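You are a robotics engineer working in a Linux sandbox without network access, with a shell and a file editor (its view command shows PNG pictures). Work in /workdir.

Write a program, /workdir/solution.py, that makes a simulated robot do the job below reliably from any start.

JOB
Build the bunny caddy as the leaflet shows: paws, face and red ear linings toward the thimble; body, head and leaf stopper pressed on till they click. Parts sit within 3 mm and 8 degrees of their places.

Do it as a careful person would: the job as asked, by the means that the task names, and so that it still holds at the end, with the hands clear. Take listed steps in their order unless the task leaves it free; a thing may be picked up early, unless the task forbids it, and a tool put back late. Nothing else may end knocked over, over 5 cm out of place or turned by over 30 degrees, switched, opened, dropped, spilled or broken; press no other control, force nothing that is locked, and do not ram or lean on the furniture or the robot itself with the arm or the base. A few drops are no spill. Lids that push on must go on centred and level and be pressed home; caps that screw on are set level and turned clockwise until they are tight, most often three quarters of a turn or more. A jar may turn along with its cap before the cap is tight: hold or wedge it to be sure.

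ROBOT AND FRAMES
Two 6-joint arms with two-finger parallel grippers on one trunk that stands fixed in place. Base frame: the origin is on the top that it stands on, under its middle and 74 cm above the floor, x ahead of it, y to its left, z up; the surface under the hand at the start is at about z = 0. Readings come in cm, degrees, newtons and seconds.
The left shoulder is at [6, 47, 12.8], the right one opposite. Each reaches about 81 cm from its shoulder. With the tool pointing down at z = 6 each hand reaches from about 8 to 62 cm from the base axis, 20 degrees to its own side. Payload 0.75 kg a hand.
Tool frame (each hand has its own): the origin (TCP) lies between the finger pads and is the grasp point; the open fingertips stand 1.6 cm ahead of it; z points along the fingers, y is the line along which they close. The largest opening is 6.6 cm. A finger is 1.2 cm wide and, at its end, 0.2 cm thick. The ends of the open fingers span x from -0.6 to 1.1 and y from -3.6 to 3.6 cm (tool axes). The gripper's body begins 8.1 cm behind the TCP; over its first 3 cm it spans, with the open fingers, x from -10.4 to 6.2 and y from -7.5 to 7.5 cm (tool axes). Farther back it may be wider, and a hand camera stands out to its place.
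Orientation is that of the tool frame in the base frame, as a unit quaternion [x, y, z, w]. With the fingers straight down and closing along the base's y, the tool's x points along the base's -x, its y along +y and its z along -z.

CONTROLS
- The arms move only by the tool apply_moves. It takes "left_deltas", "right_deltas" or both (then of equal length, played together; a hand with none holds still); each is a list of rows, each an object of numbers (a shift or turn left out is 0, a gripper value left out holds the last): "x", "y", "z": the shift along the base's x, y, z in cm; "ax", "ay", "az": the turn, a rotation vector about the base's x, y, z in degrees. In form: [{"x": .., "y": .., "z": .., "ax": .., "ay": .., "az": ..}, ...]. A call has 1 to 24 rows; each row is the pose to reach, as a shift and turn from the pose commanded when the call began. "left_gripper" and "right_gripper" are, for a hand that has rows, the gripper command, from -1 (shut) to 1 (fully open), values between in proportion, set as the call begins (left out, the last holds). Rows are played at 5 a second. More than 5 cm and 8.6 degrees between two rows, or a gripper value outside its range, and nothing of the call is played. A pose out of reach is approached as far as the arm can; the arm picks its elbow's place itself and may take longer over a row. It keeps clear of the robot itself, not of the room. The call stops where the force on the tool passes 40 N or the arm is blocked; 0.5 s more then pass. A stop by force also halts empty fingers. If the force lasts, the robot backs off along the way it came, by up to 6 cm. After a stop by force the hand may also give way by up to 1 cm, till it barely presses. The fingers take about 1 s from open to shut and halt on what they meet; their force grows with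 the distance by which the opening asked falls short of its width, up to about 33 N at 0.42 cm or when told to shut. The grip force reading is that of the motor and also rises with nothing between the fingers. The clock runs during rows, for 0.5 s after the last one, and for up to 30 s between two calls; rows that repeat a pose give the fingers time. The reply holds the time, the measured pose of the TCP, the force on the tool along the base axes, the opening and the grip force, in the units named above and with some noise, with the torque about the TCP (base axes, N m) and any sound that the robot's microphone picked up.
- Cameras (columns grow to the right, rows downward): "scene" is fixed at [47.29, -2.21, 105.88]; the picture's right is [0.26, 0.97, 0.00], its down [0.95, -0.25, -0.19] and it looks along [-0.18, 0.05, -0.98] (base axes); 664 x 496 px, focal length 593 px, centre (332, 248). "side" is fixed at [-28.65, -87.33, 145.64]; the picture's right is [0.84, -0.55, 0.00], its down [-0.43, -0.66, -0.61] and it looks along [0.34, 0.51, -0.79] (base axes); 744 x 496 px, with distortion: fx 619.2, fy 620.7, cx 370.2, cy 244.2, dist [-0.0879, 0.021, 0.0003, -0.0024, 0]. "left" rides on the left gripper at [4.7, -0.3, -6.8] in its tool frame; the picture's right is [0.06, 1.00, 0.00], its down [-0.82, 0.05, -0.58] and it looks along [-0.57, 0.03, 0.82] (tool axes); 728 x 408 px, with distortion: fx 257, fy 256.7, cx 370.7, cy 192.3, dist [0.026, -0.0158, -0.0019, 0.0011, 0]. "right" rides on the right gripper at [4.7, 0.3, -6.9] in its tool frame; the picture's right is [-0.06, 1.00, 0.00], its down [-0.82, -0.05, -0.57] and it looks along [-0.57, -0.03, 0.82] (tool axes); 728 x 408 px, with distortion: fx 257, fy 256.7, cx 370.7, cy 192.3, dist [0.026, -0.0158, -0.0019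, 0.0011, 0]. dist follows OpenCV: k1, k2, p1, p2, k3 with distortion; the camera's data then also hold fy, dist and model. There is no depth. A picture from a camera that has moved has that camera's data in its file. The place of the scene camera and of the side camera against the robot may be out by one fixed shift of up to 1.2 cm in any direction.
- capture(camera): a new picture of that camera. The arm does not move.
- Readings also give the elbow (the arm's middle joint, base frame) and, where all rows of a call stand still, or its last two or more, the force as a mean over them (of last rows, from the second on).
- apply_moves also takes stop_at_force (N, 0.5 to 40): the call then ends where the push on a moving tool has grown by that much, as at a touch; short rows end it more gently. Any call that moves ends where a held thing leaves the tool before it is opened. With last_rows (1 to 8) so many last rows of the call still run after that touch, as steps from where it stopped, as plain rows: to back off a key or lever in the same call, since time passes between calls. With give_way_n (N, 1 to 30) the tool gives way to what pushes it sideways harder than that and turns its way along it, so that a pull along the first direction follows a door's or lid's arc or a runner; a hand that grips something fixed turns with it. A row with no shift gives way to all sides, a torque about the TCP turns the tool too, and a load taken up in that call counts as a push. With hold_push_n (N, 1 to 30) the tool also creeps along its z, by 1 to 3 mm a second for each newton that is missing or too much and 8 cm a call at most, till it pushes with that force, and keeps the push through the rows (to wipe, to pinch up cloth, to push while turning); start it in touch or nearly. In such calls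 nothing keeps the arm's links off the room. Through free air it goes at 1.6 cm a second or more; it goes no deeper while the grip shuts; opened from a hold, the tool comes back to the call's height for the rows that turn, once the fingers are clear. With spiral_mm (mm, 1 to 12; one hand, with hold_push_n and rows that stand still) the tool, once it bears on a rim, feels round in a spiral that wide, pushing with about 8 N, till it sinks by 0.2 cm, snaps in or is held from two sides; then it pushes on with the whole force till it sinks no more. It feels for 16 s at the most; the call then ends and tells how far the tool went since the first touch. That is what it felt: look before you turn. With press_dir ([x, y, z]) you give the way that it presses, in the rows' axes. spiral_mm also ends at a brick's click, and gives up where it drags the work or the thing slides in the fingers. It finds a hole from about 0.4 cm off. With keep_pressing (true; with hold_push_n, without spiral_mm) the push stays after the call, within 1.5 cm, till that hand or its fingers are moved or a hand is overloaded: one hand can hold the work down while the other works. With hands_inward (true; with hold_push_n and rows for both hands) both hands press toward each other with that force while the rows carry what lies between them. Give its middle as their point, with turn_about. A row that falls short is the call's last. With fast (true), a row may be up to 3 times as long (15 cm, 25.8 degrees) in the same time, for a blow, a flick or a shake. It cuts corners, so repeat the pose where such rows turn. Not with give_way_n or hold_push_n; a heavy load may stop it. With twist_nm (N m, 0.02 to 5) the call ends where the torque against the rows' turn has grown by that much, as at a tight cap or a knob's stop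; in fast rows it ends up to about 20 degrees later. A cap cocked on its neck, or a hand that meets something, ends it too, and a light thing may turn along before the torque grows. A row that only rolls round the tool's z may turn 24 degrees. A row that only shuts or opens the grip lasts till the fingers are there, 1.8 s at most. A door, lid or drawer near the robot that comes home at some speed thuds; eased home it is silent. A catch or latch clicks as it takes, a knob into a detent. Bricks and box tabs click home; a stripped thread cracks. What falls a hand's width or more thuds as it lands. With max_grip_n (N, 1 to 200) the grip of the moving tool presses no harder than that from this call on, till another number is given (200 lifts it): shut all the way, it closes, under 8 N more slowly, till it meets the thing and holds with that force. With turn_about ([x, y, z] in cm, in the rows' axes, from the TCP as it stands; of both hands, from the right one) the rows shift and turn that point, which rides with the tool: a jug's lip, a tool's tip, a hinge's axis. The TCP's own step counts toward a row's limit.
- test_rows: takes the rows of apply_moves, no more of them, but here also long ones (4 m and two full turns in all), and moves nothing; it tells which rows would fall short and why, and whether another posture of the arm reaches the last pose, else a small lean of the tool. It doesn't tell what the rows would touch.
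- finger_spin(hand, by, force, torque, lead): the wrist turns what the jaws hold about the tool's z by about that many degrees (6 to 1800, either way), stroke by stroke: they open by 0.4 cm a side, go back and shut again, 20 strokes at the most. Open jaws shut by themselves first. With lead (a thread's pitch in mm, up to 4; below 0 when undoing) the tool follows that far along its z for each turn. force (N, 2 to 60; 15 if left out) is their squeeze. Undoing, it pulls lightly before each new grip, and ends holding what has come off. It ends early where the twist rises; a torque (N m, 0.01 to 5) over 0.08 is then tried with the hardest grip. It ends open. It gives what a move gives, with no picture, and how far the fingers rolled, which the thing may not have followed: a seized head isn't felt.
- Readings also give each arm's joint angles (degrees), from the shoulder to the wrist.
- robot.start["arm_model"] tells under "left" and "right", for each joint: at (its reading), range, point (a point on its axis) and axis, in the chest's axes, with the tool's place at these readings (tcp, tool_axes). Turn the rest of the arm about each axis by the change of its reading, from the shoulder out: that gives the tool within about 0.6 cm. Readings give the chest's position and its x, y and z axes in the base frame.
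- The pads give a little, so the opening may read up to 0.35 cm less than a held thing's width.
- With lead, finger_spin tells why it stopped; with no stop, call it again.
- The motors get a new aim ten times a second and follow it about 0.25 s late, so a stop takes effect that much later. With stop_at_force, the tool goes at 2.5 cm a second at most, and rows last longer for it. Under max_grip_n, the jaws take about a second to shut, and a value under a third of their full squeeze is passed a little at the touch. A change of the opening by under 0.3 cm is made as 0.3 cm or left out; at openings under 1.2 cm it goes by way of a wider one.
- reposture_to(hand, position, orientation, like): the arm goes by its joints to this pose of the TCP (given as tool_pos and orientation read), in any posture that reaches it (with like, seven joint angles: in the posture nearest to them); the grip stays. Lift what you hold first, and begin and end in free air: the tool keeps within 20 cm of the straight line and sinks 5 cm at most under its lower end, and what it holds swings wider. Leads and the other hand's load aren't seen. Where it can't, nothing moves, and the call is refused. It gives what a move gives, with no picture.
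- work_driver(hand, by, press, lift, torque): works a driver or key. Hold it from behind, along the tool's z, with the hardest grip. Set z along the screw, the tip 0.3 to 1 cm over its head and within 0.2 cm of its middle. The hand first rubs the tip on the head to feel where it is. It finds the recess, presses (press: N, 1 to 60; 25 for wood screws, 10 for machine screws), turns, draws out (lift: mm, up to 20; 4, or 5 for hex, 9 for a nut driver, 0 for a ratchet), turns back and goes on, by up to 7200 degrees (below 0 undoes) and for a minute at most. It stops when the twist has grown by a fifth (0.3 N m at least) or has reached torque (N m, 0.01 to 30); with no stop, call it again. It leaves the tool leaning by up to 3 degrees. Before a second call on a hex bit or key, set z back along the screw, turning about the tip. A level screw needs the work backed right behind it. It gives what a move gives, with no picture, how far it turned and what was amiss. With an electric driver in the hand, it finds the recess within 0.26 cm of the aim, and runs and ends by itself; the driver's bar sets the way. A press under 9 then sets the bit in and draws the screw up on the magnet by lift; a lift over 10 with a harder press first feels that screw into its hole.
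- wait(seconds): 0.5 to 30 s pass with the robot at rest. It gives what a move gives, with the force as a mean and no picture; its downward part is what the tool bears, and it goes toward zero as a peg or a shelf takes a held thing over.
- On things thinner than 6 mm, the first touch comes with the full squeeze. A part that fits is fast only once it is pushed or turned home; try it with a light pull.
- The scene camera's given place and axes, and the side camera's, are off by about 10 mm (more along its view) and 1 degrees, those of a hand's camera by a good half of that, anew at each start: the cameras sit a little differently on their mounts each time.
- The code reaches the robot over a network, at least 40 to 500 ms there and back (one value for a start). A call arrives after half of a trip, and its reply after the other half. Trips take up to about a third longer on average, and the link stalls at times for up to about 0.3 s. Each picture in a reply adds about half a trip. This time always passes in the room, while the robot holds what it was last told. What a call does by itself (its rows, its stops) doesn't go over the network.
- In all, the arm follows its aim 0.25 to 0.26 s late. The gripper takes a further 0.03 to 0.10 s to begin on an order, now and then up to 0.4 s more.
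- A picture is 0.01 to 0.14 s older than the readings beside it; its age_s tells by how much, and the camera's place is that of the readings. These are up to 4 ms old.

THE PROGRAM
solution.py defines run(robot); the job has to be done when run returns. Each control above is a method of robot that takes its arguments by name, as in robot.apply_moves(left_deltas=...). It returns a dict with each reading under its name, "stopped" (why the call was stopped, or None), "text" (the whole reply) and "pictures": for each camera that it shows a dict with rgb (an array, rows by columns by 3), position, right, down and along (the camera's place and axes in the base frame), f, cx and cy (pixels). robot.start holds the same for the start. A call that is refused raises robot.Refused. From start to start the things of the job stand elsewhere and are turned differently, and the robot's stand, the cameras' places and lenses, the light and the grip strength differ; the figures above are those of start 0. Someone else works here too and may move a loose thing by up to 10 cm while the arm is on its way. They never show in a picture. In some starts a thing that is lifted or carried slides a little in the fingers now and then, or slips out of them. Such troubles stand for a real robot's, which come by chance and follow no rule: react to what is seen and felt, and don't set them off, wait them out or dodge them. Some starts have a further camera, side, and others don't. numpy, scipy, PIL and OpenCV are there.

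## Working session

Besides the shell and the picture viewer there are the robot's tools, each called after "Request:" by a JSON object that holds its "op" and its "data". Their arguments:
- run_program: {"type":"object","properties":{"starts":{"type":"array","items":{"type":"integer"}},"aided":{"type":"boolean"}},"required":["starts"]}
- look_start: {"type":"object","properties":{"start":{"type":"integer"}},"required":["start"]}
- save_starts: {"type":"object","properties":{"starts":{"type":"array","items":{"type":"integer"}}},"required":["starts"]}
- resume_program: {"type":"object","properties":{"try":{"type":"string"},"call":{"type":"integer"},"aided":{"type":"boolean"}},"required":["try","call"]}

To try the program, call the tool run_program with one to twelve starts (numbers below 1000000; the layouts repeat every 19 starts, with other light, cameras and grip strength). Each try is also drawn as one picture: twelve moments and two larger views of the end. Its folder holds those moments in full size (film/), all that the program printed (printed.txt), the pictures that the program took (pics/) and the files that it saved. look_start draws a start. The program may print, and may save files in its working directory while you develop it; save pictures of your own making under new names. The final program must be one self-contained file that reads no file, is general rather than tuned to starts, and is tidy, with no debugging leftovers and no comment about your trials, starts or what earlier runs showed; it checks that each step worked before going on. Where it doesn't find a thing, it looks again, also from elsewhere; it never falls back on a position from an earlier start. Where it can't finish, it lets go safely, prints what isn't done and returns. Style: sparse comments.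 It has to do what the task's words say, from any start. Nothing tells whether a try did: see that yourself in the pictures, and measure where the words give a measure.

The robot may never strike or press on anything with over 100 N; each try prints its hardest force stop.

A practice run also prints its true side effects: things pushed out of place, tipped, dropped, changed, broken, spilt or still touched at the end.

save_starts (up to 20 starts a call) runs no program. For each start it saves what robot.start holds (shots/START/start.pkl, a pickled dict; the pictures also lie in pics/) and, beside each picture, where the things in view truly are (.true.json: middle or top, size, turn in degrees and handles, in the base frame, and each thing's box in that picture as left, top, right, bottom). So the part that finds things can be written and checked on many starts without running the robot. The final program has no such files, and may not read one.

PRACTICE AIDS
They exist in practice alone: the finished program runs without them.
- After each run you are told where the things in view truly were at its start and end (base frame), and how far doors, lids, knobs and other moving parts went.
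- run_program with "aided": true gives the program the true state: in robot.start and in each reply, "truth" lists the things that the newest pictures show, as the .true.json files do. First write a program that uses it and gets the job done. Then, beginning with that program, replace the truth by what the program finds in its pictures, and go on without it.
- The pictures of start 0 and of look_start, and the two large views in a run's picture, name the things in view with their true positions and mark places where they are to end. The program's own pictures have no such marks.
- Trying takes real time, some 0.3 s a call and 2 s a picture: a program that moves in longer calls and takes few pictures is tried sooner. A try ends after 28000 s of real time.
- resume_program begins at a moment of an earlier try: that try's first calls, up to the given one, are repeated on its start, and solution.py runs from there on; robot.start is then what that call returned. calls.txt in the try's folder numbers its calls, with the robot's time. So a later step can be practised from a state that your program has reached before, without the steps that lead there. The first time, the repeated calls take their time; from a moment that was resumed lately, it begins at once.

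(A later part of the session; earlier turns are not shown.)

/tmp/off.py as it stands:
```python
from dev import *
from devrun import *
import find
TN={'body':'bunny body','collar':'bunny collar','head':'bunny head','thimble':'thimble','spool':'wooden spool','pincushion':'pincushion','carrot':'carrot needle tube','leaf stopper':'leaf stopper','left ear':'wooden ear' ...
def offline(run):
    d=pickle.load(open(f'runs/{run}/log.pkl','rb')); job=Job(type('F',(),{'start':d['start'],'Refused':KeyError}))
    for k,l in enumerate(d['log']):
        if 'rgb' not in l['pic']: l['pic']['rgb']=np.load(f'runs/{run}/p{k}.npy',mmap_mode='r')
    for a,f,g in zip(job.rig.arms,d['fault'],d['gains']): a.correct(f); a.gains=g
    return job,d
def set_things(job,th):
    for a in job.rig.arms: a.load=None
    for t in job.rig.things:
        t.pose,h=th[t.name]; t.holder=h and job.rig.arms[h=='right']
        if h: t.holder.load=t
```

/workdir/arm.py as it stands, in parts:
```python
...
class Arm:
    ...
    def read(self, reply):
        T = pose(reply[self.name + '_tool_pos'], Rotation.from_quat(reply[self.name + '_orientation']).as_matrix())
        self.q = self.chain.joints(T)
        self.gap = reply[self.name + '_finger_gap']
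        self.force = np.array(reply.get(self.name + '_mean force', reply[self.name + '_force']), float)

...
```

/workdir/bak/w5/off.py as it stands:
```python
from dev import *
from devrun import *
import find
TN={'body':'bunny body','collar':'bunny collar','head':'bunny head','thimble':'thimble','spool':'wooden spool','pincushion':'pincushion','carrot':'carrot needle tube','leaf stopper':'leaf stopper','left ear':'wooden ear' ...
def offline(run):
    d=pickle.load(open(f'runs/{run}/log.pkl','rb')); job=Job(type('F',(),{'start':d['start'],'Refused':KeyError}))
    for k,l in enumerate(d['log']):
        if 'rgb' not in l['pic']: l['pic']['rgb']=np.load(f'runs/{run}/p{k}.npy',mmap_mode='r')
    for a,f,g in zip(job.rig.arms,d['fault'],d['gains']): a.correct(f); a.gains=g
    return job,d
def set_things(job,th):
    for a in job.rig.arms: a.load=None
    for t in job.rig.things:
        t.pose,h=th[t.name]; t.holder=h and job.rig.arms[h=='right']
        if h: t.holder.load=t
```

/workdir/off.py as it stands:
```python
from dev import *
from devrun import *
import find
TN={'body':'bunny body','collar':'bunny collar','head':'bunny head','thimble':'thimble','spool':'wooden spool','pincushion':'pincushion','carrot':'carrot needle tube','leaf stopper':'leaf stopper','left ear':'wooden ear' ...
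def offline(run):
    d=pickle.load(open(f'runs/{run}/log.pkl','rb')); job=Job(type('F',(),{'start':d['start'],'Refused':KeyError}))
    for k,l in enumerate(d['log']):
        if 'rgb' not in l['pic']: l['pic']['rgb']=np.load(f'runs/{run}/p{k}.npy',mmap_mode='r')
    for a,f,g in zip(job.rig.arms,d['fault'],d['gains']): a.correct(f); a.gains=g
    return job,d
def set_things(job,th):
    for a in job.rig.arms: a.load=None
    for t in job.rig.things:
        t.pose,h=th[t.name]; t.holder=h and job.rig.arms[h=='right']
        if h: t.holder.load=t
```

```bash
cd /workdir && cat kin.py arm.py rig.py
```

```text
from geo import *


# ---------------------------------------------------------------- kinematics

class Chain:
    """Joints: waist, shoulder, elbow, forearm roll, wrist pitch, tool roll."""

    def __init__(self, model, chest):
        points, at_ = np.array(model['point']), model['at']
        self.side = np.sign(points[1, 1])
        self.signs = np.array([-self.side, 1, 1, -self.side, 1, -self.side])
        self.shoulder = points[1] + np.round(chest, 1)
        self.upper, self.fore = norm(points[3] - points[1]), norm(points[5] - points[3])
        self.hand = norm(model['tcp'] - points[5])
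        self.crank = angle(points[3] - points[1], UP) * np.sign(
            (points[3] - points[1]) @ rz(-self.side * at_[0])[:, 0]) - at_[1]

    def forward(self, q):
        """Tool pose, and a point on and the direction of each joint's axis."""
        q = np.asarray(q, float)
        waist = rz(q[..., 0])
        elbow = self.shoulder + self.upper * (waist @ ry(q[..., 1] + self.crank))[..., 2]
        fore = waist @ ry(q[..., 1] + q[..., 2]) @ rz(q[..., 3])
        wrist = elbow + self.fore * fore[..., 2]
        R = fore @ ry(q[..., 4]) @ rz(q[..., 5])
        shoulder = self.shoulder + 0 * elbow
        points = np.stack([shoulder, shoulder, elbow, wrist, wrist, wrist], -2)
        axes = np.stack([waist[..., 2], waist[..., 1], waist[..., 1], fore[..., 2], fore[..., 1], R[..., 2]], -2)
        return pose(wrist + self.hand * R[..., 2], R), points, axes

    def tool(self, q):
        return self.forward(q)[0]

    def joints(self, T, near=None):
        w = T[..., :3, 3] - self.hand * T[..., :3, 2] - self.shoulder
        a, b = self.upper, self.fore
        bend = np.arccos(np.clip(((w * w).sum(-1) - a * a - b * b) / (2 * a * b), -1, 1))
        lean = np.arctan2(norm(w[..., :2]), w[..., 2]) - np.arctan2(b * np.sin(bend), a + b * np.cos(bend))
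        waist = np.degrees(np.arctan2(w[..., 1], w[..., 0]))
        M = np.swapaxes(rz(waist) @ ry(np.degrees(lean + bend)), -1, -2) @ T[..., :3, :3]
        q = np.stack([waist, np.degrees(lean) - self.crank, np.degrees(bend) + self.crank,
                      np.degrees(np.arctan2(M[..., 1, 2], M[..., 0, 2])),
                      np.degrees(np.arccos(np.clip(M[..., 2, 2], -1, 1))),
                      np.degrees(np.arctan2(M[..., 2, 1], -M[..., 2, 0]))], -1)
        if near is not None:
            q[..., [0, 3, 5]] = near[[0, 3, 5]] + wrap(q - near)[..., [0, 3, 5]]
        return q

    @staticmethod
    def room(q):
        """Degrees to the nearest joint limit or singular posture."""
        low, high = np.array([-150, -75, 31, -165, 12, -171]), np.array([150, 67, 168, 165, 123, 171])
        return np.minimum(q - low, high - q).min(-1)
from kin import *
from vision import *


# ---------------------------------------------------------------- arms

class Trouble(Exception):
    pass


def finger_spheres():
    """Spheres that fill the +y finger of the shut gripper, with a little to spare."""
    rows = []
    for z in (1.45, 1.05, 0.55, -0.1, -0.9, -1.9, -3.1, -4.3, -5.4):
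        s = min((1.6 - z) / 6.1, 1)
        r = 0.13 + 0.95 * s
        low, high = -0.25 - 2.45 * s + r, 0.8 + 2.1 * s - r
        rows += [(x, r + 0.35 * s, z, r + 0.04 + 0.35 * s) for x in np.linspace(low, high, 3)]
    return np.array(rows + [(x, y, -7.3, 1.8) for x in (-1.1, 1.1) for y in (1.4, 3)])


FINGER = finger_spheres()
FINGER_HULL = np.array([(x, y, z) for z, xs, ys in ((1.6, (-0.3, 0.85), (0, 0.3)), (-4.5, (-2.7, 2.9), (0.3, 2.5)),
                                                    (-5.8, (-2.6, 2.9), (0.35, 2.6))) for x in xs for y in ys])
PALM = np.array([(x, y, -10.1, 2.5) for x in (-1.8, 1.8) for y in (-5.8, -2.9, 0, 2.9, 5.8)]
                + [(-8.8, 0, -11.7, 3.3), (-6.5, 0, -14, 3.5), (4.7, 0, -8.4, 2.3), (4.5, 0, -11.5, 2.8),
                   (0, 0, -13.8, 4.6)])
HAND = np.vstack([FINGER, FINGER * [1, -1, 1, 1], PALM])
JAWS = np.repeat([Y_AXIS, -Y_AXIS, 0 * Y_AXIS], [len(FINGER), len(FINGER), len(PALM)], 0)
# Share of the way from shoulder to elbow, or from elbow to wrist, and radius.
UPPER_ARM = np.array([(0.55, 6.5), (0.8, 7), (1, 6.5)])
FOREARM = np.array([(0.2, 5.5), (0.4, 5), (0.6, 4.5), (0.8, 4.5), (1, 5)])
# What may be wrong in an arm's readings: joint zeros, the camera's mount, the stand's place and tilt.
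DOUBT = np.array([1.5, 1, 1, 3, 3, 3, 0.5, 0.5, 0.5, 0.4, 0.4, 0.4, 0.5, 0.5, 0.4, 0.3, 0.3])
# Degrees by which friction holds each joint behind its command, and the least turn that counts as a move.
LAG = np.array([0.17, 0.85, 0.35, 0.12, 0.12, 0.15])
STIR = np.array([0.03, 0.06, 0.05, 0.12, 0.12, 0.2])
# N cm per degree.
STIFFNESS = np.array([75, 400, 400, 30, 65, 30])
SUBSETS = grid(*[(0, 1)] * 6)
WIDEST = 6.6


def hand_centres(gap):
    return HAND[:, :3] + np.multiply.outer(gap / 2, JAWS)


def camera_pose(picture):
    U, _, V = np.linalg.svd(np.c_[picture['right'], picture['down'], picture['along']])
    return pose(picture['position'], U @ V)


def from_segment(P, a, b):
    d = (b - a)[..., None, :]
    P = P - a[..., None, :]
    return norm(P - d * np.clip((P * d).sum(-1) / (d * d).sum(-1), 0, 1)[..., None])


class Arm:
    """Joint vectors are as read; poses are true ones, as far as the calibration knows."""

    def __init__(self, start, name):
        self.name = name
        self.chain = Chain(start['arm_model'][name], start['chest position'])
        self.read(start)
        self.command = self.q
        self.given_mount = inv(self.chain.tool(self.q)) @ camera_pose(start['pictures'][name])
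        self.correct(np.zeros(len(DOUBT)))
        self.gains, self.load = None, None
        self.lag = LAG
        self.home = self.chain.joints(pose([24, 40 * self.chain.side, 26], leaning(-20 * self.chain.side, 0)))

    def read(self, reply):
        T = pose(reply[self.name + '_tool_pos'], Rotation.from_quat(reply[self.name + '_orientation']).as_matrix())
        self.q = self.chain.joints(T)
        self.gap = reply[self.name + '_finger_gap']
        self.force = np.array(reply.get(self.name + '_mean force', reply[self.name + '_force']), float)

    def lead(self, ways=0):
        """How far the command must be ahead of each joint to move it that way, or how far it is now."""
        return np.where(ways, ways * self.lag, np.clip(self.command - self.q, -self.lag, self.lag))

    def anchor(self, ways):
        """After a move through free air, takes the command to be just the lag ahead of each joint that was driven."""
        self.command = self.q + self.lead(ways)

    def strain(self, force, point):
        """The joint offsets with which the arm puts that force on point."""
        _, origins, axes = self.chain.forward(self.q + self.fault[:6])
        return np.cross(axes, point - origins) @ force / STIFFNESS

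    def trim(self, error, point, tolerance, lead):
        """The joint steps that best remove the error at point; sticky joints are left alone where others will do."""
        J = self.sensitivity(self.q, point)[:, :6] / tolerance[:, None]
        used = J * SUBSETS[:, None]
        across = np.swapaxes(used, 1, 2)
        steps = np.linalg.solve(across @ used + np.eye(6), across @ (error / tolerance)[:, None])[..., 0]
        slack = self.lag - np.sign(steps) * lead
        doubt = SUBSETS * (0.02 + 0.08 * self.lag + 0.2 * slack) * norm(J.T)
        return steps[(norm(steps @ J.T - error / tolerance) ** 2 + norm(doubt) ** 2).argmin()]

    def correct(self, fault):
        self.fault = fault
        self.mount = nudged(self.given_mount, fault[6:12])
        shoulder = pose(self.chain.shoulder)
        self.stand = nudged(shoulder, np.r_[fault[12:], 0]) @ inv(shoulder)

    def tool(self, q=None):
        return self.stand @ self.chain.tool((self.q if q is None else q) + self.fault[:6])

    def joints(self, T):
        return self.chain.joints(inv(self.stand) @ T) - self.fault[:6]

    def sensitivity(self, q, point):
        """How each fault shifts a point that rides with the camera, and turns it."""
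        T, origins, axes = self.chain.forward(q + self.fault[:6])
        R = T[:3, :3].T

        def turning(axes, origins):
            return np.c_[np.radians(np.cross(axes, point - origins)), axes]

        return np.vstack([turning(axes, origins), np.c_[R, 0 * R], turning(R, at(T, self.mount[:3, 3])),
                          np.eye(3, 6), turning(np.eye(2, 3), self.chain.shoulder)]).T

    def spheres(self, q, gap):
        """Centres and radii of the spheres of the hand and then the links, and the hand's leeway to its own arm."""
        T, origins, _ = self.chain.forward(q + self.fault[:6])
        shoulder, elbow, wrist = (origins[..., i, :] for i in (0, 2, 3))
        links = [a[..., None, :] + rows[:, :1] * (b - a)[..., None, :]
                 for a, b, rows in ((shoulder, elbow, UPPER_ARM), (elbow, wrist, FOREARM))]
        centres = at(self.stand, np.concatenate([at(T, hand_centres(gap)), *links], -2))
        palm = at(T, PALM[:-1, :3])
        to_links = np.minimum(from_segment(palm, shoulder, elbow) - 5.5, from_segment(palm, elbow, wrist) - 1.1)
        to_stand = from_segment(centres[..., :len(HAND), :], shoulder * [1, 1, 0], shoulder) - 9.3
        own = np.minimum((to_links - PALM[:-1, 3]).min(-1), (to_stand - HAND[:, 3]).min(-1))
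        return centres, np.r_[HAND[:, 3], UPPER_ARM[:, 1], FOREARM[:, 1]], own

    def bulk(self, q=None):
        """The arm as solids, for what it hides from a camera."""
        T = self.tool(q)
        finger = FINGER_HULL + [0, self.gap / 2, 0]
        centres, radii, _ = self.spheres(self.q if q is None else q, self.gap)
        rest = slice(2 * len(FINGER), None)
        return [(Shape(Hull(finger), Hull(finger * [1, -1, 1])), T),
                (Shape(*(Ball(c, 0.85 * r, NONE, gap=9) for c, r in zip(centres[rest], radii[rest]))), np.eye(4))]
from arm import *


# ---------------------------------------------------------------- moving and looking

# What a move puts up with: cm aside, cm in height, degrees.
ROUGH, SNUG, STRAIGHT, FINE = (np.repeat(row, (2, 1, 3)) for row in
                               ((0.15, 0.2, 1.5), (0.08, 0.08, 1.2), (0.08, 0.05, 0.5), (0.04, 0.06, 1)))


class Rig:
    """Both arms and their cameras among the things on the table."""

    def __init__(self, robot):
        self.robot = robot
        self.arms = [Arm(robot.start, name) for name in ('left', 'right')]
        self.random = np.random.default_rng(0)
        self.things = []
        self.fixtures = [(POLE, np.eye(4))] + [(PEDESTAL, pose(arm.chain.shoulder * [1, 1, 0])) for arm in self.arms]
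        self.unknown = []
        self.heard = []

    def other(self, arm):
        return self.arms[1 - self.arms.index(arm)]

    def tools(self):
        return {arm: arm.tool() for arm in self.arms}

    def solids(self, without=()):
        tools = self.tools()
        return [(t.shape, t.placed(tools)) for t in self.things if t.pose is not None and t not in without]

    def clearance(self, arm, q, gap=None, without=(), alone=False, load=None):
        """The least gap between the arm at each q and everything else, apart from the things in without."""
        centres, radii, own = arm.spheres(q, arm.gap if gap is None else gap)
        if load is not None:
            beads, sizes = load.shape.beads
            centres = np.concatenate([at(arm.tool(q) @ load.pose, beads), centres], -2)
            radii = np.r_[sizes, radii]
        room = self.solids((*without, arm.load)) + self.unknown + self.fixtures
        least = np.minimum(np.minimum(gaps(room, centres, radii), centres[..., 2] - radii).min(-1), own)
        if not alone:
            least = np.minimum(least, self.apart(centres, radii, self.other(arm)))
        return np.where(arm.chain.room(q) > min(0, arm.chain.room(arm.q) - 0.5), least, -9)

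    @staticmethod
    def apart(centres, radii, other, q=None):
        theirs, sizes, _ = other.spheres(other.q if q is None else q, other.gap)
        theirs, sizes = theirs[1::2], sizes[1::2] + 0.5
        squares = (centres ** 2).sum(-1)[..., None] + (theirs ** 2).sum(-1) - 2 * centres @ theirs.T
        return ((np.sqrt(np.maximum(squares, 0)) - sizes).min(-1) - radii).min(-1) - 1

    def take(self, reply):
        for arm in self.arms:
            arm.read(reply)
        self.heard += [reply['heard']] if reply.get('heard') else []
        return reply

    def play(self, arm, path, gap=None, **options):
        """Commands these joint vectors in turn; tells why the move stopped, if it did."""
        if gap is not None:
            options[arm.name + '_gripper'] = float(np.clip(2 * gap / WIDEST - 1, -1, 1))
        path = np.array([arm.command, *path])
        counts = 1 + strides(arm.chain.tool(path), 4.7, 8.1).astype(int)
        path = np.vstack([np.linspace(a, b, n + 1)[1:] for a, b, n in zip(path, path[1:], counts)])
        for i in range(0, len(path), 20):
            origin, piece = arm.chain.tool(arm.command), path[i:i + 20]
            rows = [dict(zip(('x', 'y', 'z', 'ax', 'ay', 'az'), offset(T, origin).tolist()))
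                    for T in arm.chain.tool(piece)]
            reply = self.take(self.robot.apply_moves(**{arm.name + '_deltas': rows}, **options))
            arm.command = piece[-1]
            if reply['stopped'] or 'commanded pose is now' in reply['text']:
                arm.command = arm.q
                return reply['stopped'] or 'fell short'
        return None

    def drive(self, arm, path, gap=None, **options):
        stopped = self.play(arm, path, gap, **options)
        if stopped:
            raise Trouble(f'the {arm.name} arm was stopped: {stopped}')

    def glide(self, arm, knots):
        """Moves through the joint vectors knots, easing in and out."""
        knots = np.array([arm.command, *knots])
        s = np.linspace(0, len(knots) - 1, 20 * len(knots))
        fine = np.stack([np.interp(s, np.arange(len(knots)), joint) for joint in knots.T], 1)
        rows = np.maximum(strides(arm.chain.tool(fine), 4.4, 7.6), np.abs(np.diff(fine, axis=0)).max(1) / 10)
        way = np.r_[0, np.cumsum(rows + 1e-9)]
        n = int(np.ceil(way[-1])) + 2
        speed = np.minimum(np.minimum(np.arange(n) + 1, np.arange(n, 0, -1)), 3)
        marks = np.cumsum(speed) / speed.sum() * way[-1]
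        path = np.stack([np.interp(marks, way, joint) for joint in fine.T], 1)
        self.drive(arm, [*path, path[-1]])
        arm.anchor(np.sign(path[-1] - path[-3]) * (np.abs(path[-1] - path[-3]) > 0.6))

    def slide(self, arm, T, step=0.6, **options):
        """Moves the tool straight to T, leading each joint by its lag."""
        here = arm.tool()
        way = offset(T, here)
        n = int(max(norm(way[:3]) / step, norm(way[3:]) / 4)) + 1
        path = arm.joints(np.array([nudged(here, way * k / n) for k in range(n + 1)]))
        rate = np.diff(path, axis=0)
        if arm.chain.room(path).min() < -2 or np.abs(rate).max() > 15:
            raise Trouble(f'the {arm.name} arm cannot reach there')
        ways = np.sign(rate) * (np.abs(rate) * n > STIR)
        path = path[1:] + arm.lead(ways)
        self.drive(arm, [*path, path[-1], path[-1]], **options)
        return ways[-1]

    def servo(self, arm, T, tolerance, point=(0, 0, 0), rounds=6):
        """Brings that point of the tool to its place at T through free air; tells the error left, in tolerances."""
        far = offset(T, arm.tool())
        if norm(far[:3]) > 0.7 or norm(far[3:]) > 2.5:
            arm.anchor(self.slide(arm, T))
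        for left in range(rounds, -1, -1):
            here, before = arm.tool(), arm.q
            error = np.r_[at(T, point) - at(here, point), offset(T, here)[3:]]
            step = arm.trim(error, at(here, point), tolerance, arm.lead())
            if np.abs(error / tolerance).max() < 1 or not left or not step.any():
                return np.abs(error / tolerance).max()
            ways = np.sign(step)
            turning = ways * (arm.command - before) < -0.5 * arm.lag
            self.drive(arm, [np.where(ways, before + 0.9 * step + ways * arm.lag, arm.command)] * 3)
            short = ways * (0.9 * step - arm.q + before)
            arm.lag = np.clip(arm.lag + 0.3 * short * turning, 0.5 * LAG, 1.6 * LAG)
            arm.anchor(ways)

    def sink(self, arm, T, axis, tip, mouth, floor, force):
        """Feeds the tool's point tip down the axis through its place at T, closely steered while it is above mouth.

        Ends at floor or where it is held up with about that force, and tells the height that it got to.
        """
        def height():
            return (at(arm.tool(), tip) - at(T, tip)) @ axis

        lead, behind, waits = arm.lead(), 0, 3
        for _ in range(45):
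            here, before = arm.tool(), height()
            free = before > mouth + 0.3
            if before < floor or behind > (1.3 if free else force / 10):
                break
            aside = at(T, tip) + before * axis - at(here, tip)
            if not free and (before < mouth or behind):
                aside = unit(aside) * max(norm(aside) - 0.25, 0) * (not behind)
            feed = 0.5 if before > mouth + 0.9 or floor + 1 < before < mouth - 0.4 else 0.25
            if waits and mouth < before < mouth + 0.5 and norm(aside) > 0.07:
                feed, waits = 0, waits - 1
            error = np.r_[0.75 * aside - feed * axis, offset(T, here)[3:] * (not behind)]
            step = arm.trim(error, at(here, tip), FINE if abs(before - mouth - 0.15) < 0.45 else STRAIGHT, lead)
            ways = np.sign(step)
            lead, earlier = np.where(ways, ways * arm.lag, lead), lead
            self.drive(arm, [arm.command + step + lead - earlier] * 3)
            gained = before - height()
            if gained > 0.6 * feed > 0:
                behind = 0
                if free:
                    arm.command = arm.q + lead
            elif feed:
                behind += feed - gained
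        return height()

    def push(self, arm, tip, most=36):
        """Pushes down with the tool's point tip, harder and harder, till something clicks or gives way."""
        start, q, point, heard = arm.command, arm.q, at(arm.tool(), tip), len(self.heard)
        for force in np.arange(4, 70, 3):
            start = start + 0.7 * (q - arm.q) * [1, 0, 1, 1, 1, 1]
            stopped = self.play(arm, [start + arm.strain(-UP * force, point)] * 4)
            if stopped or len(self.heard) > heard or arm.force[2] > most or norm(at(arm.tool(), tip) - point) > 0.8:
                break

    def clicked(self):
        return any('snap' in sound or 'click' in sound for sound in self.heard)

    def relax(self, arm, gap=None, rows=1, **options):
        """Commands the pose that the arm has got to, so that it neither creeps nor presses."""
        return self.play(arm, [arm.q] * rows, gap, **options)

    def route(self, arm, goal, tries=40, margin=1.5):
        """Joint vectors that lead clear of everything to goal, or None; two trees grow from the ends till they meet."""
        start = arm.q
        ends, tools = self.clearance(arm, np.array([start, goal]), load=arm.load), arm.tool(np.array([start, goal]))

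        def toward(a, b):
            q = a + (b - a) * np.linspace(0, 1, 3 + int(np.abs(b - a).max() / 2.5))[:, None]
            away = norm(arm.tool(q)[:, None, :3, 3] - tools[:, :3, 3])
            free = self.clearance(arm, q, load=arm.load) >= np.minimum(margin, (ends - 0.15 + 0.15 * away).min(1))
            return b if free.all() else q[max(free.argmin() - 1, 0)]

        def length(a, b):
            return norm((a - b) * [1, 1, 1, 0.4, 0.4, 0.2])

        def grow(tree, via):
            nearest = min(tree, key=lambda way: length(way[-1], via))
            for way in [tree[0]] + [nearest] * (nearest is not tree[0]):
                tree.append(way + [toward(way[-1], via)])
                if tree[-1][-1] is via:
                    return tree[-1]
            return None

        def shortened(knots):
            far = next((k for k in range(len(knots) - 1, 1, -1) if toward(knots[0], knots[k]) is knots[k]), 1)
            return [knots[far]] + (shortened(knots[far:]) if far < len(knots) - 1 else [])

        if toward(start, goal) is goal:
            return [goal]
        backed = [arm.joints(shifted(T @ pose(-UP * back), rise * (UP + 0.5 * unit(arm.chain.shoulder - T[:3, 3]))))
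                  for T in tools for back, rise in ((0, 5), (0, 10), (0, 16), (5, 0), (8, 5))]
        share, stray = self.random.uniform([[[-0.2]], [[0.3]]], 1.2, (2, 3 * tries, 1))
        vias = start + (goal - start) * share.clip(0, 1) + stray * self.random.normal(
            [0, -10, -6, 0, 0, 0], [15, 15, 18, 30, 30, 35], (3 * tries, 6))
        vias = np.vstack([*backed, arm.home, vias])
        vias = vias[self.clearance(arm, vias, load=arm.load) >= margin][:tries]
        trees = [[start]], [[goal]]
        vias[:40] = vias[np.argsort(length(vias[:40], start) + length(vias[:40], goal))]
        for via in vias:
            out, back = (grow(tree, via) for tree in trees)
            if out and back:
                return shortened(out + back[-2::-1])
        return None

    def travel(self, arm, goal):
        knots = self.route(arm, goal) or self.route(arm, goal, 200) or self.route(arm, goal, 200, 0.8)
        if knots is None:
            raise Trouble(f'no free way for the {arm.name} arm')
        self.glide(arm, knots)

    def park(self, arm):
        """Takes the arm home, the other one first if that is in its way, and opens an empty hand there."""
        if np.abs(arm.q - arm.home).max() > 3:
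            knots, other = self.route(arm, arm.home, 120), self.other(arm)
            if knots is None and np.abs(other.q - other.home).max() > 3:
                self.go_to_one(other, [other.home])
            self.glide(arm, knots) if knots else self.travel(arm, arm.home)
        if arm.load is None and arm.gap < WIDEST - 0.5:
            self.relax(arm, WIDEST, rows=4)

    def narrow(self, arm, gap):
        """Closes the empty hand to gap, at home if something may stand between the fingers here."""
        if self.clearance(arm, np.tile(arm.q, (8, 1)), np.linspace(gap, arm.gap, 8)).min() < 0.8:
            self.park(arm)
        if gap < arm.gap - 0.3:
            self.relax(arm, gap, rows=4)

    def capture(self, arm, calibrated=True):
        picture = self.robot.capture(camera=arm.name)['pictures'][arm.name]
        T = arm.tool() @ arm.mount
        if arm.gains is None:
            arm.gains = white_balance(View(picture, T))
        robot = self.fixtures + self.other(arm).bulk() + (arm.bulk() if calibrated else [])
        view = View(picture, T, arm.gains, self.tools(), robot)
        view.q = arm.q
        if not calibrated:
            view.block_dark()
        return view

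    def viewpoints(self, arm, targets, distances, elevations, off_axis=(8, 52), n=9000):
        """Random joint vectors from which the camera has one of the targets that far off the tool's axis."""
        def between(span):
            return self.random.uniform(*span, n)

        sight = leaning(between((-180, 180)), 90 - between(elevations), between((-180, 180)))
        R = sight @ rx(between((-12, 12))) @ ry(between(off_axis))
        targets = np.reshape(targets, (-1, 3))
        eyes = targets[self.random.integers(len(targets), size=n)] - sight[:, :, 2] * between(distances)[:, None]
        q = arm.joints(pose(eyes - R @ arm.mount[:3, 3], R))
        q = q[(arm.chain.room(q) > 3) & (np.abs(q[:, 3]) < 120) & (eyes[:, 0] < 62)][:1000]
        return q[self.clearance(arm, q) >= 1.5]

    def go_to_one(self, arm, choices):
        """Travels to the first of these joint vectors that has a free way."""
        for q in choices[:6]:
            knots = self.route(arm, q)
            if knots is not None:
                self.glide(arm, knots)
                return True
        return False

    def watch(self, arm, probes, earlier=(), hidden=(), distances=(11, 19), elevations=(25, 88)):
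        """A close view of the points probes, from where it adds most to the views from the earlier eyes."""
        point = probes.mean(0)
        q = self.viewpoints(arm, point, distances, elevations)[:500]
        if not len(q):
            return None
        eyes = (arm.tool(q) @ arm.mount)[:, :3, 3]
        framed, distance = in_sight(arm, q, probes)
        solids = self.solids(hidden) + self.fixtures + self.other(arm).bulk()
        clear = np.array([cast_all(solids, p, unit(eyes - p))[0] for p in probes]).T > distance
        seen = (framed & clear).mean(1)

        def information(eye):
            u = unit(eye - point)
            return (np.eye(3) - u[..., None] * u[..., None, :]) * (15 / norm(eye - point))[..., None, None] ** 2

        total = 0.15 * np.eye(3) + sum(map(information, earlier)) + information(eyes) * seen[:, None, None] ** 3
        doubt = np.log(np.linalg.det(total[:, :2, :2]) * np.linalg.det(total))
        order = np.argsort(0.12 * effort(arm, q) - doubt)
        if self.go_to_one(arm, q[order[seen[order] > max(0.25, 0.7 * seen.max())]]):
            self.relax(arm)
            return self.capture(arm)
        return None


def effort(arm, q):
    """Roughly the seconds that a move to q takes."""
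    return np.abs((q - arm.q) * [1, 1, 1, 0.7, 0.7, 0.6]).max(-1) / 30


def in_sight(arm, q, X):
    """Which points the camera at each q has in the free part of its picture, and their distances."""
    T = arm.tool(q)
    rays = at(inv(T), X) - arm.mount[:3, 3]
    C = rays @ arm.mount[:3, :3]
    framed = (np.abs(C[..., 0]) < 1.3 * C[..., 2]) & (np.abs(C[..., 1]) < 0.68 * C[..., 2])
    past_tips = C[..., 1] < -0.21 * C[..., 2]
    between_fingers = np.abs(rays[..., 1]) < 0.044 * arm.gap * norm(rays)
    return framed & (past_tips | between_fingers), norm(rays)
```

```bash
cd /workdir && cat grip.py; cat t17.py; OMP_NUM_THREADS=1 python t17.py 020_start40 558 582 | cut -c1-260
```

```text
from find import *


# ---------------------------------------------------------------- choosing a grip

STANDOFF, LIFT, PAD_X, TIGHT = 4.0, 3.0, 0.25, 0.7


def levelled(T):
    """T turned about its own axis so that its y lies level."""
    return T @ pose(R=rz(azimuth(T[2, :3])))


def spun_like(T, other):
    """T turned about its own axis to match other as nearly as it can."""
    return pose(T[:3, 3], swing(other[:3, 2], T[:3, 2]) @ other[:3, :3])


class Grips:
    """Tool poses in a part's frame. Rows are kinds of grip; columns are turns that look alike on a round part."""

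    def __init__(self, rig, part):
        self.rig, self.part, self.margin = rig, part, 0.05
        self.detours, self.tried = 0, []
        shape, holds = part.shape, range(len(part.holds))
        turns = np.arange(0, 360, {EAR: 90, BODY: 10}.get(shape, 15))
        if shape is HEAD:
            kinds = grid(holds, [0.4], np.arange(0, 151, 12), np.arange(0, 360, 30))
        elif shape is EAR:
            kinds = grid(holds, (0.4, 0.8, 1.1, 1.35, 1.5, 1.65, 1.8), np.arange(0, 101, 4), (0, 180))
        else:
            kinds = grid(holds, (0.4, 0.8, 1.1, 1.35), np.arange(0, 151, 7.5), (0, 180))
        kinds = np.c_[np.array(part.holds)[kinds[:, 0].astype(int)], kinds[:, 1:]]
        if shape in (THIMBLE, SPOOL, STOPPER):
            kinds = np.vstack([kinds, grid([shape.half[2]], [shape.high[2]], (0.8, 1.1, 1.25, 1.35), [90], (90, -90))])
        columns = 1 if part.faced else len(turns)
        height, width, depth, tilt, roll = np.repeat(kinds, len(turns), 0).T
        poses = (pose(UP * height[:, None], leaning(np.tile(turns, len(kinds)), tilt, roll))
                 @ pose(-PAD_X * X_AXIS - UP * depth[:, None]))

        def room(solid, more, back=0):
            return gaps([(solid, np.eye(4))], at(poses, hand_centres(width + more) - UP * back), HAND[:, 3]).min(1)

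        snug = room(shape, 0.3)
        fits = (snug > -0.05) & (snug < 0.4) & (room(shape, TIGHT, 1.5) > 0.05) & (room(shape, TIGHT, 3) > 0.05)
        cost = 0.4 * depth + 1.0 * (np.abs(roll) == 90) * (shape is not HEAD) + 1.5 * (width > 1) * (shape is EAR)
        if shape is BODY:
            cost += 5 * np.maximum(0.1 - room(Shape(*shape.pieces[1:]), -0.25), 0)
        self.poses, self.fits = poses.reshape(-1, columns, 4, 4), fits.reshape(-1, columns)
        self.height, self.width, self.cost = height[::columns], width[::columns], cost[::columns]

    def held(self):
        """The one grip that the part is held with now."""
        hold, columns = copy(self), self.poses.shape[1]
        hold.poses = (pose(R=rz(np.arange(columns) * 360 / columns)) @ inv(self.part.pose))[None]
        hold.fits, hold.cost, hold.width = np.ones((1, columns), bool), np.zeros(1), np.array([self.part.holder.gap])
        hold.margin = -0.2
        return hold

    def rate(self, arm, T, seating=False):
        """How well each kind of grip suits the arm with the part at T, and the tool's pose in its best turn."""
        part = self.part
        tools = (T if part.faced else levelled(T)) @ self.poses
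        tilt = angle(tools[..., :3, 2], -UP)
        valid = self.fits & (tilt < min(100, 56 + 6 * T[2, 3])) & (np.abs(tools[..., 2, 1]) < 0.45)
        rise = T[:3, 2] * (LIFT + part.depth) if seating else UP * LIFT
        ways = np.stack([tools[valid], tools[valid] @ pose(-UP * STANDOFF), shifted(tools[valid], rise)], 1)
        q = arm.joints(ways)
        room = arm.chain.room(q).min(1)
        free = (room > 2 + 5 * self.margin) & (np.abs(q - q[:, :1]).max((1, 2)) < 50)
        clear, gap = np.full(len(q), 9.0), self.width[np.nonzero(valid)[0]] + TIGHT
        for k in range(3):
            clear[free] = np.minimum(clear[free], self.rig.clearance(arm, q[free, k], gap[free], (part,), alone=True))
            free &= clear > self.margin
        score = np.full(valid.shape, -np.inf)
        score[valid] = np.where(free, 2.5 * np.minimum(clear - 0.5, 0) + np.minimum(room / 25 - 1, 0), -np.inf)
        score -= (tilt / (50 if seating else 70)) ** 2 + 2 * np.abs(tools[..., 2, 1]) + self.cost[:, None]
        for tried in self.tried:
            unlike = norm(tools[..., :3, 3] - tried[:3, 3]) / 5 + angle(tools[..., :3, 2], tried[:3, 2]) / 15
            score -= 1.5 * np.exp(-unlike ** 2)
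        best, rows = score.argmax(1), np.arange(len(score))
        return score[rows, best], tools[rows, best]


class Move:
    """One carry by an arm: the tool's poses at its two ends, and how good it is."""

    def __init__(self, arm, here, there, seating):
        total = here[0] + there[0]
        self.kind = total.argmax()
        self.arm, self.score, self.seating = arm, total[self.kind], seating
        self.pick, self.place = here[1][self.kind], there[1][self.kind]


def stable(part):
    """The ways in which a part may be put down."""
    upright = rests(0, rolls=range(0, 360, 45) if part.faced else (0,))
    if part.shape is HEAD:
        return upright + rests(60, rolls=(0, 180), step=60)
    lying = {BODY: rests(101.5, rolls=(-38, -142), step=45), THIMBLE: rests(95, step=30), SPOOL: rests(90, step=30),
             EAR: rests(90, rolls=(90, -90), step=45), CUSHION: rests(90, step=30), CARROT: rests(85, step=30), STOPPER: rests(85, step=30)}.get(part.shape, [])
    return lying if part.shape in (CARROT, STOPPER) else upright + lying


def plan(grips, lying, spots):
    """The next carry: to the seat if one grip serves well, else to a resting place from which one does."""
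    part, arms = grips.part, grips.rig.arms
    here = [grips.rate(arm, lying, part.engaged()) for arm in arms]
    seat = [grips.rate(arm, part.goal, seating=True) for arm in arms]

    def link(a, b, seating=False):
        return max((Move(*ends, seating) for ends in zip(arms, a, b)), key=lambda move: move.score)

    best = link(here, seat, True)
    best_score, stops = best.score, []
    for spot in spots:
        if best_score > -4.5:
            break
        for R in stable(part):
            stops.append([grips.rate(arm, part.resting(spot, R)) for arm in arms])
            first = link(here, stops[-1])
            score = 0.4 * first.score + link(stops[-1], seat).score - 1 - grips.detours
            if score > best_score:
                best, best_score = first, score
    if best_score == -np.inf:
        onward = [link(stop, seat).score for stop in stops]
        for stop in stops:
            first = link(here, stop)
            if first.score > -np.inf:
                score = first.score + max(link(stop, second).score + rest for second, rest in zip(stops, onward))
                if score > best_score:
                    best, best_score = first, score
    return best if best_score > -np.inf else None
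# t17.py run a b : call trace
import pickle,sys,numpy as np
d=pickle.load(open(f'runs/{sys.argv[1]}/log.pkl','rb'))
for c in d['calls']:
    if int(sys.argv[2])<=c['n']<=int(sys.argv[3]):
        r=c['r']; a=c['a']
        if c['k']=='capture': print(c['n'],'capture',a); continue
        h='left' if 'left_deltas' in a else 'right'
        print(c['n'],h,len(a.get(h+'_deltas',[])),'grip',a.get(h+'_gripper'),r[h+'_tool_pos'],'gap',r[h+'_finger_gap'],r[h+'_finger_force'],'F',r[h+'_force'],r.get('heard') or '',(r['stopped'] or '')[:70])
558 right 3 grip None [47.99, -2.08, 1.98] gap 3.46 0.1 F [-13.0, -10.7, 1.6]  
559 right 3 grip None [48.08, -2.08, 2.14] gap 3.46 0.0 F [-15.5, -13.2, -0.2]  
560 right 4 grip -1.0 [48.09, -2.03, 2.15] gap 1.69 25.6 F [4.0, 3.6, 2.0]  
561 right 8 grip None [47.99, -2.13, 3.68] gap 1.69 26.5 F [-1.8, -0.6, -7.2]  
562 left 4 grip None [24.14, 40.04, 25.89] gap 6.6 0.1 F [8.2, -2.8, 7.6]  
563 right 20 grip None [48.79, -2.74, 18.25] gap 1.69 26.2 F [8.3, 8.4, 4.0]  
564 right 20 grip None [48.56, -3.04, 20.24] gap 1.69 25.5 F [-6.4, -9.0, -1.6]  
565 right 1 grip None [48.53, -3.07, 21.28] gap 1.69 25.9 F [-4.6, -4.4, 0.2]  
566 capture {'camera': 'right'}
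567 left 5 grip None [24.11, 40.03, 25.77] gap 6.6 0.0 F [3.2, 0.4, 3.5]  
568 right 5 grip None [48.58, -3.08, 21.76] gap 1.69 26.4 F [-1.0, -1.8, -0.8]  
569 right 20 grip None [22.07, 5.12, 15.19] gap 1.66 25.8 F [-3.7, -10.3, -4.5]  stopped in row 20 (right hand): the arm was blocked; the commanded pos
570 left 5 grip None [24.07, 39.98, 25.72] gap 6.6 0.0 F [0.1, 1.3, 0.2]  
571 right 5 grip None [22.07, 5.12, 15.15] gap 1.66 26.1 F [-3.0, -7.9, -4.4]  
572 right 11 grip None [22.1, 5.56, 14.05] gap 1.66 25.5 F [-0.2, -1.8, -3.6]  
573 right 1 grip None [22.13, 5.58, 13.82] gap 1.66 26.5 F [-3.4, -9.9, -5.8]  
574 capture {'camera': 'right'}
575 left 5 grip None [24.04, 39.91, 25.71] gap 6.6 0.1 F [-1.3, 1.0, 0.7]  
576 right 5 grip None [22.12, 5.55, 14.57] gap 1.66 26.2 F [5.4, 16.1, 9.8]  
577 right 11 grip None [22.04, 5.86, 13.56] gap 1.66 25.8 F [1.1, 3.8, 1.6]  
578 right 1 grip None [22.1, 5.87, 13.99] gap 1.66 25.7 F [2.1, 3.5, 5.4]  
579 capture {'camera': 'right'}
580 left 5 grip None [24.05, 39.9, 25.7] gap 6.6 0.2 F [-0.5, 1.1, 0.1]  
581 right 5 grip None [22.16, 5.94, 13.92] gap 1.66 26.4 F [6.2, 14.1, 6.7]  
582 right 11 grip None [22.12, 6.31, 12.98] gap 1.66 26.3 F [-2.8, -9.5, -4.4]  
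```

```bash
cd /workdir && cat > t32.py <<'E'
from off import *
job,d=offline(sys.argv[1])
for c in d['calls']:
    if int(sys.argv[2])<=c['n']<=int(sys.argv[3]) and c['k']!='capture':
        r=c['r']; a=c['a']; h='left' if 'left_deltas' in a else 'right'; arm=job.rig.arms[h=='right']; arm.read(r)
        print(c['n'],h,len(a[h+'_deltas']),arm.q.round(0),r[h+'_joint angles'],r[h+'_tool_pos'],np.array([*a[h+'_deltas'][-1].values()]).round(1), r['clock'])
        if len(sys.argv)>4 and c['n']==int(sys.argv[4]): print(r['text'][:900])
E
OMP_NUM_THREADS=1 python t32.py 020_start40 560 578 564
```

```text
560 right 4 [ 42.  49.  55.  19.  60. 137.] [41.7, 49.2, 0.0, 55.0, 18.9, 59.9, 136.8] [48.09, -2.03, 2.15] [ 0.  -0.   0.4  0.2 -0.2 -0. ] 1044.3
561 right 8 [ 42.  49.  53.  18.  64. 138.] [41.7, 48.7, 0.0, 52.9, 18.2, 63.4, 138.3] [47.99, -2.13, 3.68] [ 0.2  0.2  4.1  0.9 -0.9  0.1] 1046.7
562 left 4 [-21. -30. 112.  -0.  99.  -1.] [20.7, -30.1, 0.0, 112.2, 0.2, 99.0, 0.4] [24.14, 40.04, 25.89] [-0.3  0.1 -1.7  0.7 -2.8  0.1] 1048.2
563 right 20 [48. 51. 20. -8. 91. 17.] [48.4, 51.0, 0.0, 19.6, -7.5, 91.3, 16.5] [48.79, -2.74, 18.25] [  0.4  -1.   13.3 -34.6 -48.3 128.2] 1053.3
564 right 20 [49. 50. 18. -9. 93.  8.] [49.0, 51.1, 0.0, 15.6, -9.4, 94.1, 8.2] [48.56, -3.04, 20.24] [-19.5   2.   -9.6 -53.    4.2 109.6] 1054.5
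clock: 1054.5
left_tool_pos: [24.06, 40.1, 25.81]
left_orientation: [0.176, 0.984, 0.001, -0.009]
left_force: [6.0, -1.9, 4.1]
left_wrist_torque: [0.02, 0.24, -0.04]
left_finger_gap: 6.6
left_finger_force: 0.0
left_joint angles: [20.8, -30.4, 0.0, 112.5, 0.1, 98.9, 0.4]
left_elbow: [-3.42, 50.58, 41.7]
right_tool_pos: [48.56, -3.04, 20.24]
right_orientation: [-0.324, 0.928, 0.01, 0.185]
right_force: [-6.4, -9.0, -1.6]
right_wrist_torque: [0.2, -0.13, 0.05]
right_finger_gap: 1.69
right_finger_force: 25.5
right_joint angles: [49.0, 51.1, 0.0, 15.6, -9.4, 94.1, 8.2]
right_elbow: [23.8, -26.6, 26.99]
right hand out of reach, approached as far as the arm can: row 2 (row 2: the arm is stretched; short by 0.9 cm and 7.0 degrees)
right joints allow a turn about the tool's z of: [160.0, -180.0]
chest position: [-0.0, 0.01, 12.8]
chest axes: [[1.0, 0.0, 0.0], [0.0, 1.0, 0.0], [0.0, 0.0, 1.0]]
565 right 1 [49. 50. 16. -9. 94.  8.] [49.0, 51.3, 0.0, 13.3, -9.4, 95.0, 8.0] [48.53, -3.07, 21.28] [ 0.1 -0.1  1.1  1.  -0.8 -0.2] 1055.4
567 left 5 [-21. -30. 113.  -0.  99.  -1.] [21.0, -30.4, 0.0, 112.6, 0.1, 98.6, 0.6] [24.11, 40.03, 25.77] [ 0.1 -0.1 -0.2  0.2  0.5 -0. ] 1057.6
568 right 5 [49. 50. 15. -9. 94.  8.] [49.0, 51.4, 0.0, 12.4, -9.5, 95.3, 8.0] [48.58, -3.08, 21.76] [-0.  -0.1  1.1  0.9 -0.7 -0.1] 1059.3
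569 right 20 [ 69.  52.  22.  10. 111. 134.] [69.4, 62.4, 0.0, 1.0, 11.0, 121.1, 135.9] [22.07, 5.12, 15.19] [ -29.5    2.5  -11.8   16.3   45.1 -107.4] 1064.7
570 left 5 [-21. -30. 113.  -0.  98.  -1.] [21.2, -30.4, 0.0, 112.7, 0.1, 98.6, 0.8] [24.07, 39.98, 25.72] [ 0.  -0.1 -0.1 -0.2 -0.2 -0.1] 1066.5
571 right 5 [ 69.  52.  22.  10. 111. 134.] [69.5, 62.4, 0.0, 1.2, 10.9, 121.0, 135.9] [22.07, 5.12, 15.15] [ 0. -0. -0.  0. -0.  0.] 1068.2
572 right 11 [ 69.  54.  20.  10. 111. 134.] [69.5, 62.5, 0.0, 3.4, 11.1, 119.1, 135.8] [22.1, 5.56, 14.05] [ -3.5  -4.5  -9.6  16.4   0.4 -13.3] 1069.5
573 right 1 [ 69.  55.  19.  10. 111. 134.] [69.5, 62.5, 0.0, 3.8, 11.1, 118.9, 135.9] [22.13, 5.58, 13.82] [-0.   0.1 -0.7 -0.6  0.1 -0. ] 1070.4
575 left 5 [-21. -30. 113.  -0.  98.  -1.] [21.3, -30.4, 0.0, 112.7, 0.1, 98.6, 1.0] [24.04, 39.91, 25.71] [-0.  -0.1 -0.   0.   0.  -0. ] 1072.6
576 right 5 [ 69.  53.  21.  10. 110. 134.] [69.5, 62.6, 0.0, 1.9, 11.1, 119.6, 135.9] [22.12, 5.55, 14.57] [ 0.   0.  -0.3 -0.3  0.  -0. ] 1074.4
577 right 11 [ 69.  55.  19.  11. 110. 134.] [69.5, 62.8, 0.0, 3.9, 11.5, 118.1, 136.0] [22.04, 5.86, 13.56] [ -3.6  -4.9  -8.1  16.4  -0.2 -13.1] 1075.6
578 right 1 [ 69.  54.  20.  11. 110. 135.] [69.5, 63.1, 0.0, 2.2, 11.5, 118.7, 136.4] [22.1, 5.87, 13.99] [ 0.   0.1 -0.7 -0.6  0.1 -0.1] 1076.5
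```

```bash
cd /workdir && cat t25.py; OMP_NUM_THREADS=1 python t25.py 020 | cut -c1-250;  OMP_NUM_THREADS=1 python t25.py 019 | cut -c1-250 | head -30
```

```text
from off import *
import re
for run in sorted(glob.glob('runs/'+sys.argv[1]+'*')):
    try: job,d=offline(run[5:])
    except Exception: continue
    last=None; lo=[9,9,9]
    for c in d['calls']:
        if c['k']!='apply_moves': continue
        arm=job.rig.arms['right_deltas' in c['a']]; arm.read(c['r']); t=[l for l in c['r']['text'].split('\n') if 'out of reach' in l]
        cen,rad,own=arm.spheres(arm.q,arm.gap); g=[gaps([f],cen,rad,9) for f in job.rig.fixtures]; g=[g[0],np.minimum(g[1],g[2])]
        if t:
            if last is None or c['n']-last>15: print(run[5:],c['n'],arm.name,arm.q.round(),f'own {own:.1f} pole {g[0].min():.1f}@{g[0].argmin()} ped {g[1].min():.1f}@{g[1].argmin()} z {cen[g[1].argmin()][2]:.0f}',re.findall(r'\((.*)\)',t[0])[0][:90])
            last=c['n']
        else: lo=np.minimum(lo,[own,g[0].min(),g[1].min()])
    print(run[5:],'least ok',lo) if min(lo)<1.5 else 0
020_start16 least ok [1.27 1.55 2.21]
020_start20 227 left [ 15. -18. 148. -10.  59. -27.] own 1.8 pole 9.0@0 ped 3.1@2 z 3 row 3: the arm would meet the robot's body; short by 0.6 cm and 0.0 degrees
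020_start20 least ok [ 0.39 -0.11  1.66]
020_start24 least ok [0.28 0.43 2.05]
020_start25 least ok [1.69 0.78 2.21]
020_start36 least ok [0.04 0.66 1.98]
020_start40 563 right [48. 51. 20. -8. 91. 17.] own 4.2 pole 9.0@0 ped 2.2@77 z 21 row 20: the arm is stretched; short by 0.5 cm and 4.0 degrees
020_start40 604 right [ 70.  61.  19.  14. 104. 137.] own 2.1 pole 9.0@0 ped 2.4@77 z 18 row 3: joint 2, 3 at its end (1 is at the shoulder); short by 0.4 cm and 4.0 degrees
020_start46 least ok [1.42 0.32 2.3 ]
019_start16 8 left [-75.  50.  19.  15. 108. 133.] own 2.0 pole 8.4@72 ped 2.3@77 z 21 row 5: the arm is stretched; short by 0.3 cm and 4.0 degrees
019_start16 238 left [-108.   -3.  149.   38.   74. -149.] own -0.4 pole 9.0@0 ped 1.4@28 z 11 row 3: the arm would meet the robot's body; short by 0.8 cm and 1.0 degrees
019_start16 273 left [-46. -20. 146.   1.  68.  50.] own 1.1 pole 9.0@0 ped 2.6@67 z 17 row 12: the arm would meet the robot's body; short by 0.3 cm and 10.0 degrees
019_start16 318 left [-106.   -7.  149.   35.   74.   32.] own -0.4 pole 9.0@0 ped 1.4@61 z 11 row 4: the arm would meet the robot's body; short by 0.2 cm and 5.0 degrees
019_start16 358 left [-104.   -6.  146.   30.   77.   21.] own 0.4 pole 9.0@0 ped 2.2@61 z 11 row 8: the arm would meet the robot's body; short by 0.2 cm and 5.0 degrees
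019_start16 398 left [-108.   -6.  149.   37.   73.   33.] own -0.2 pole 9.0@0 ped 1.6@61 z 11 row 13: the arm would meet the robot's body; short by 0.5 cm and 2.0 degrees
019_start16 least ok [-0.4   2.03  1.4 ]
019_start17 least ok [0.59 0.85 2.02]
019_start18 least ok [ 1.29 -0.04  2.23]
019_start19 560 right [ 59.  35.  16.  16.  78. -59.] own 4.2 pole 9.0@0 ped 3.1@77 z 24 row 20: the arm is stretched; short by 0.8 cm and 3.0 degrees
019_start19 least ok [-1.07  1.89  0.41]
019_start21 553 left [-82.  70.  11.  53. 102.  27.] own 3.7 pole 4.9@81 ped 2.8@77 z 15 row 1: joint 2 at its end (1 is at the shoulder); short by 0.4 cm and 0.0 degrees
019_start21 least ok [1.48 0.83 2.14]
019_start22 least ok [0.58 2.11 2.02]
019_start27 721 right [ 80.  48.  15. -12.  35. -49.] own 4.2 pole 6.2@83 ped 2.5@77 z 22 row 15: the arm is stretched; short by 1.2 cm and 3.0 degrees
019_start27 least ok [1.48 0.32 2.32]
```

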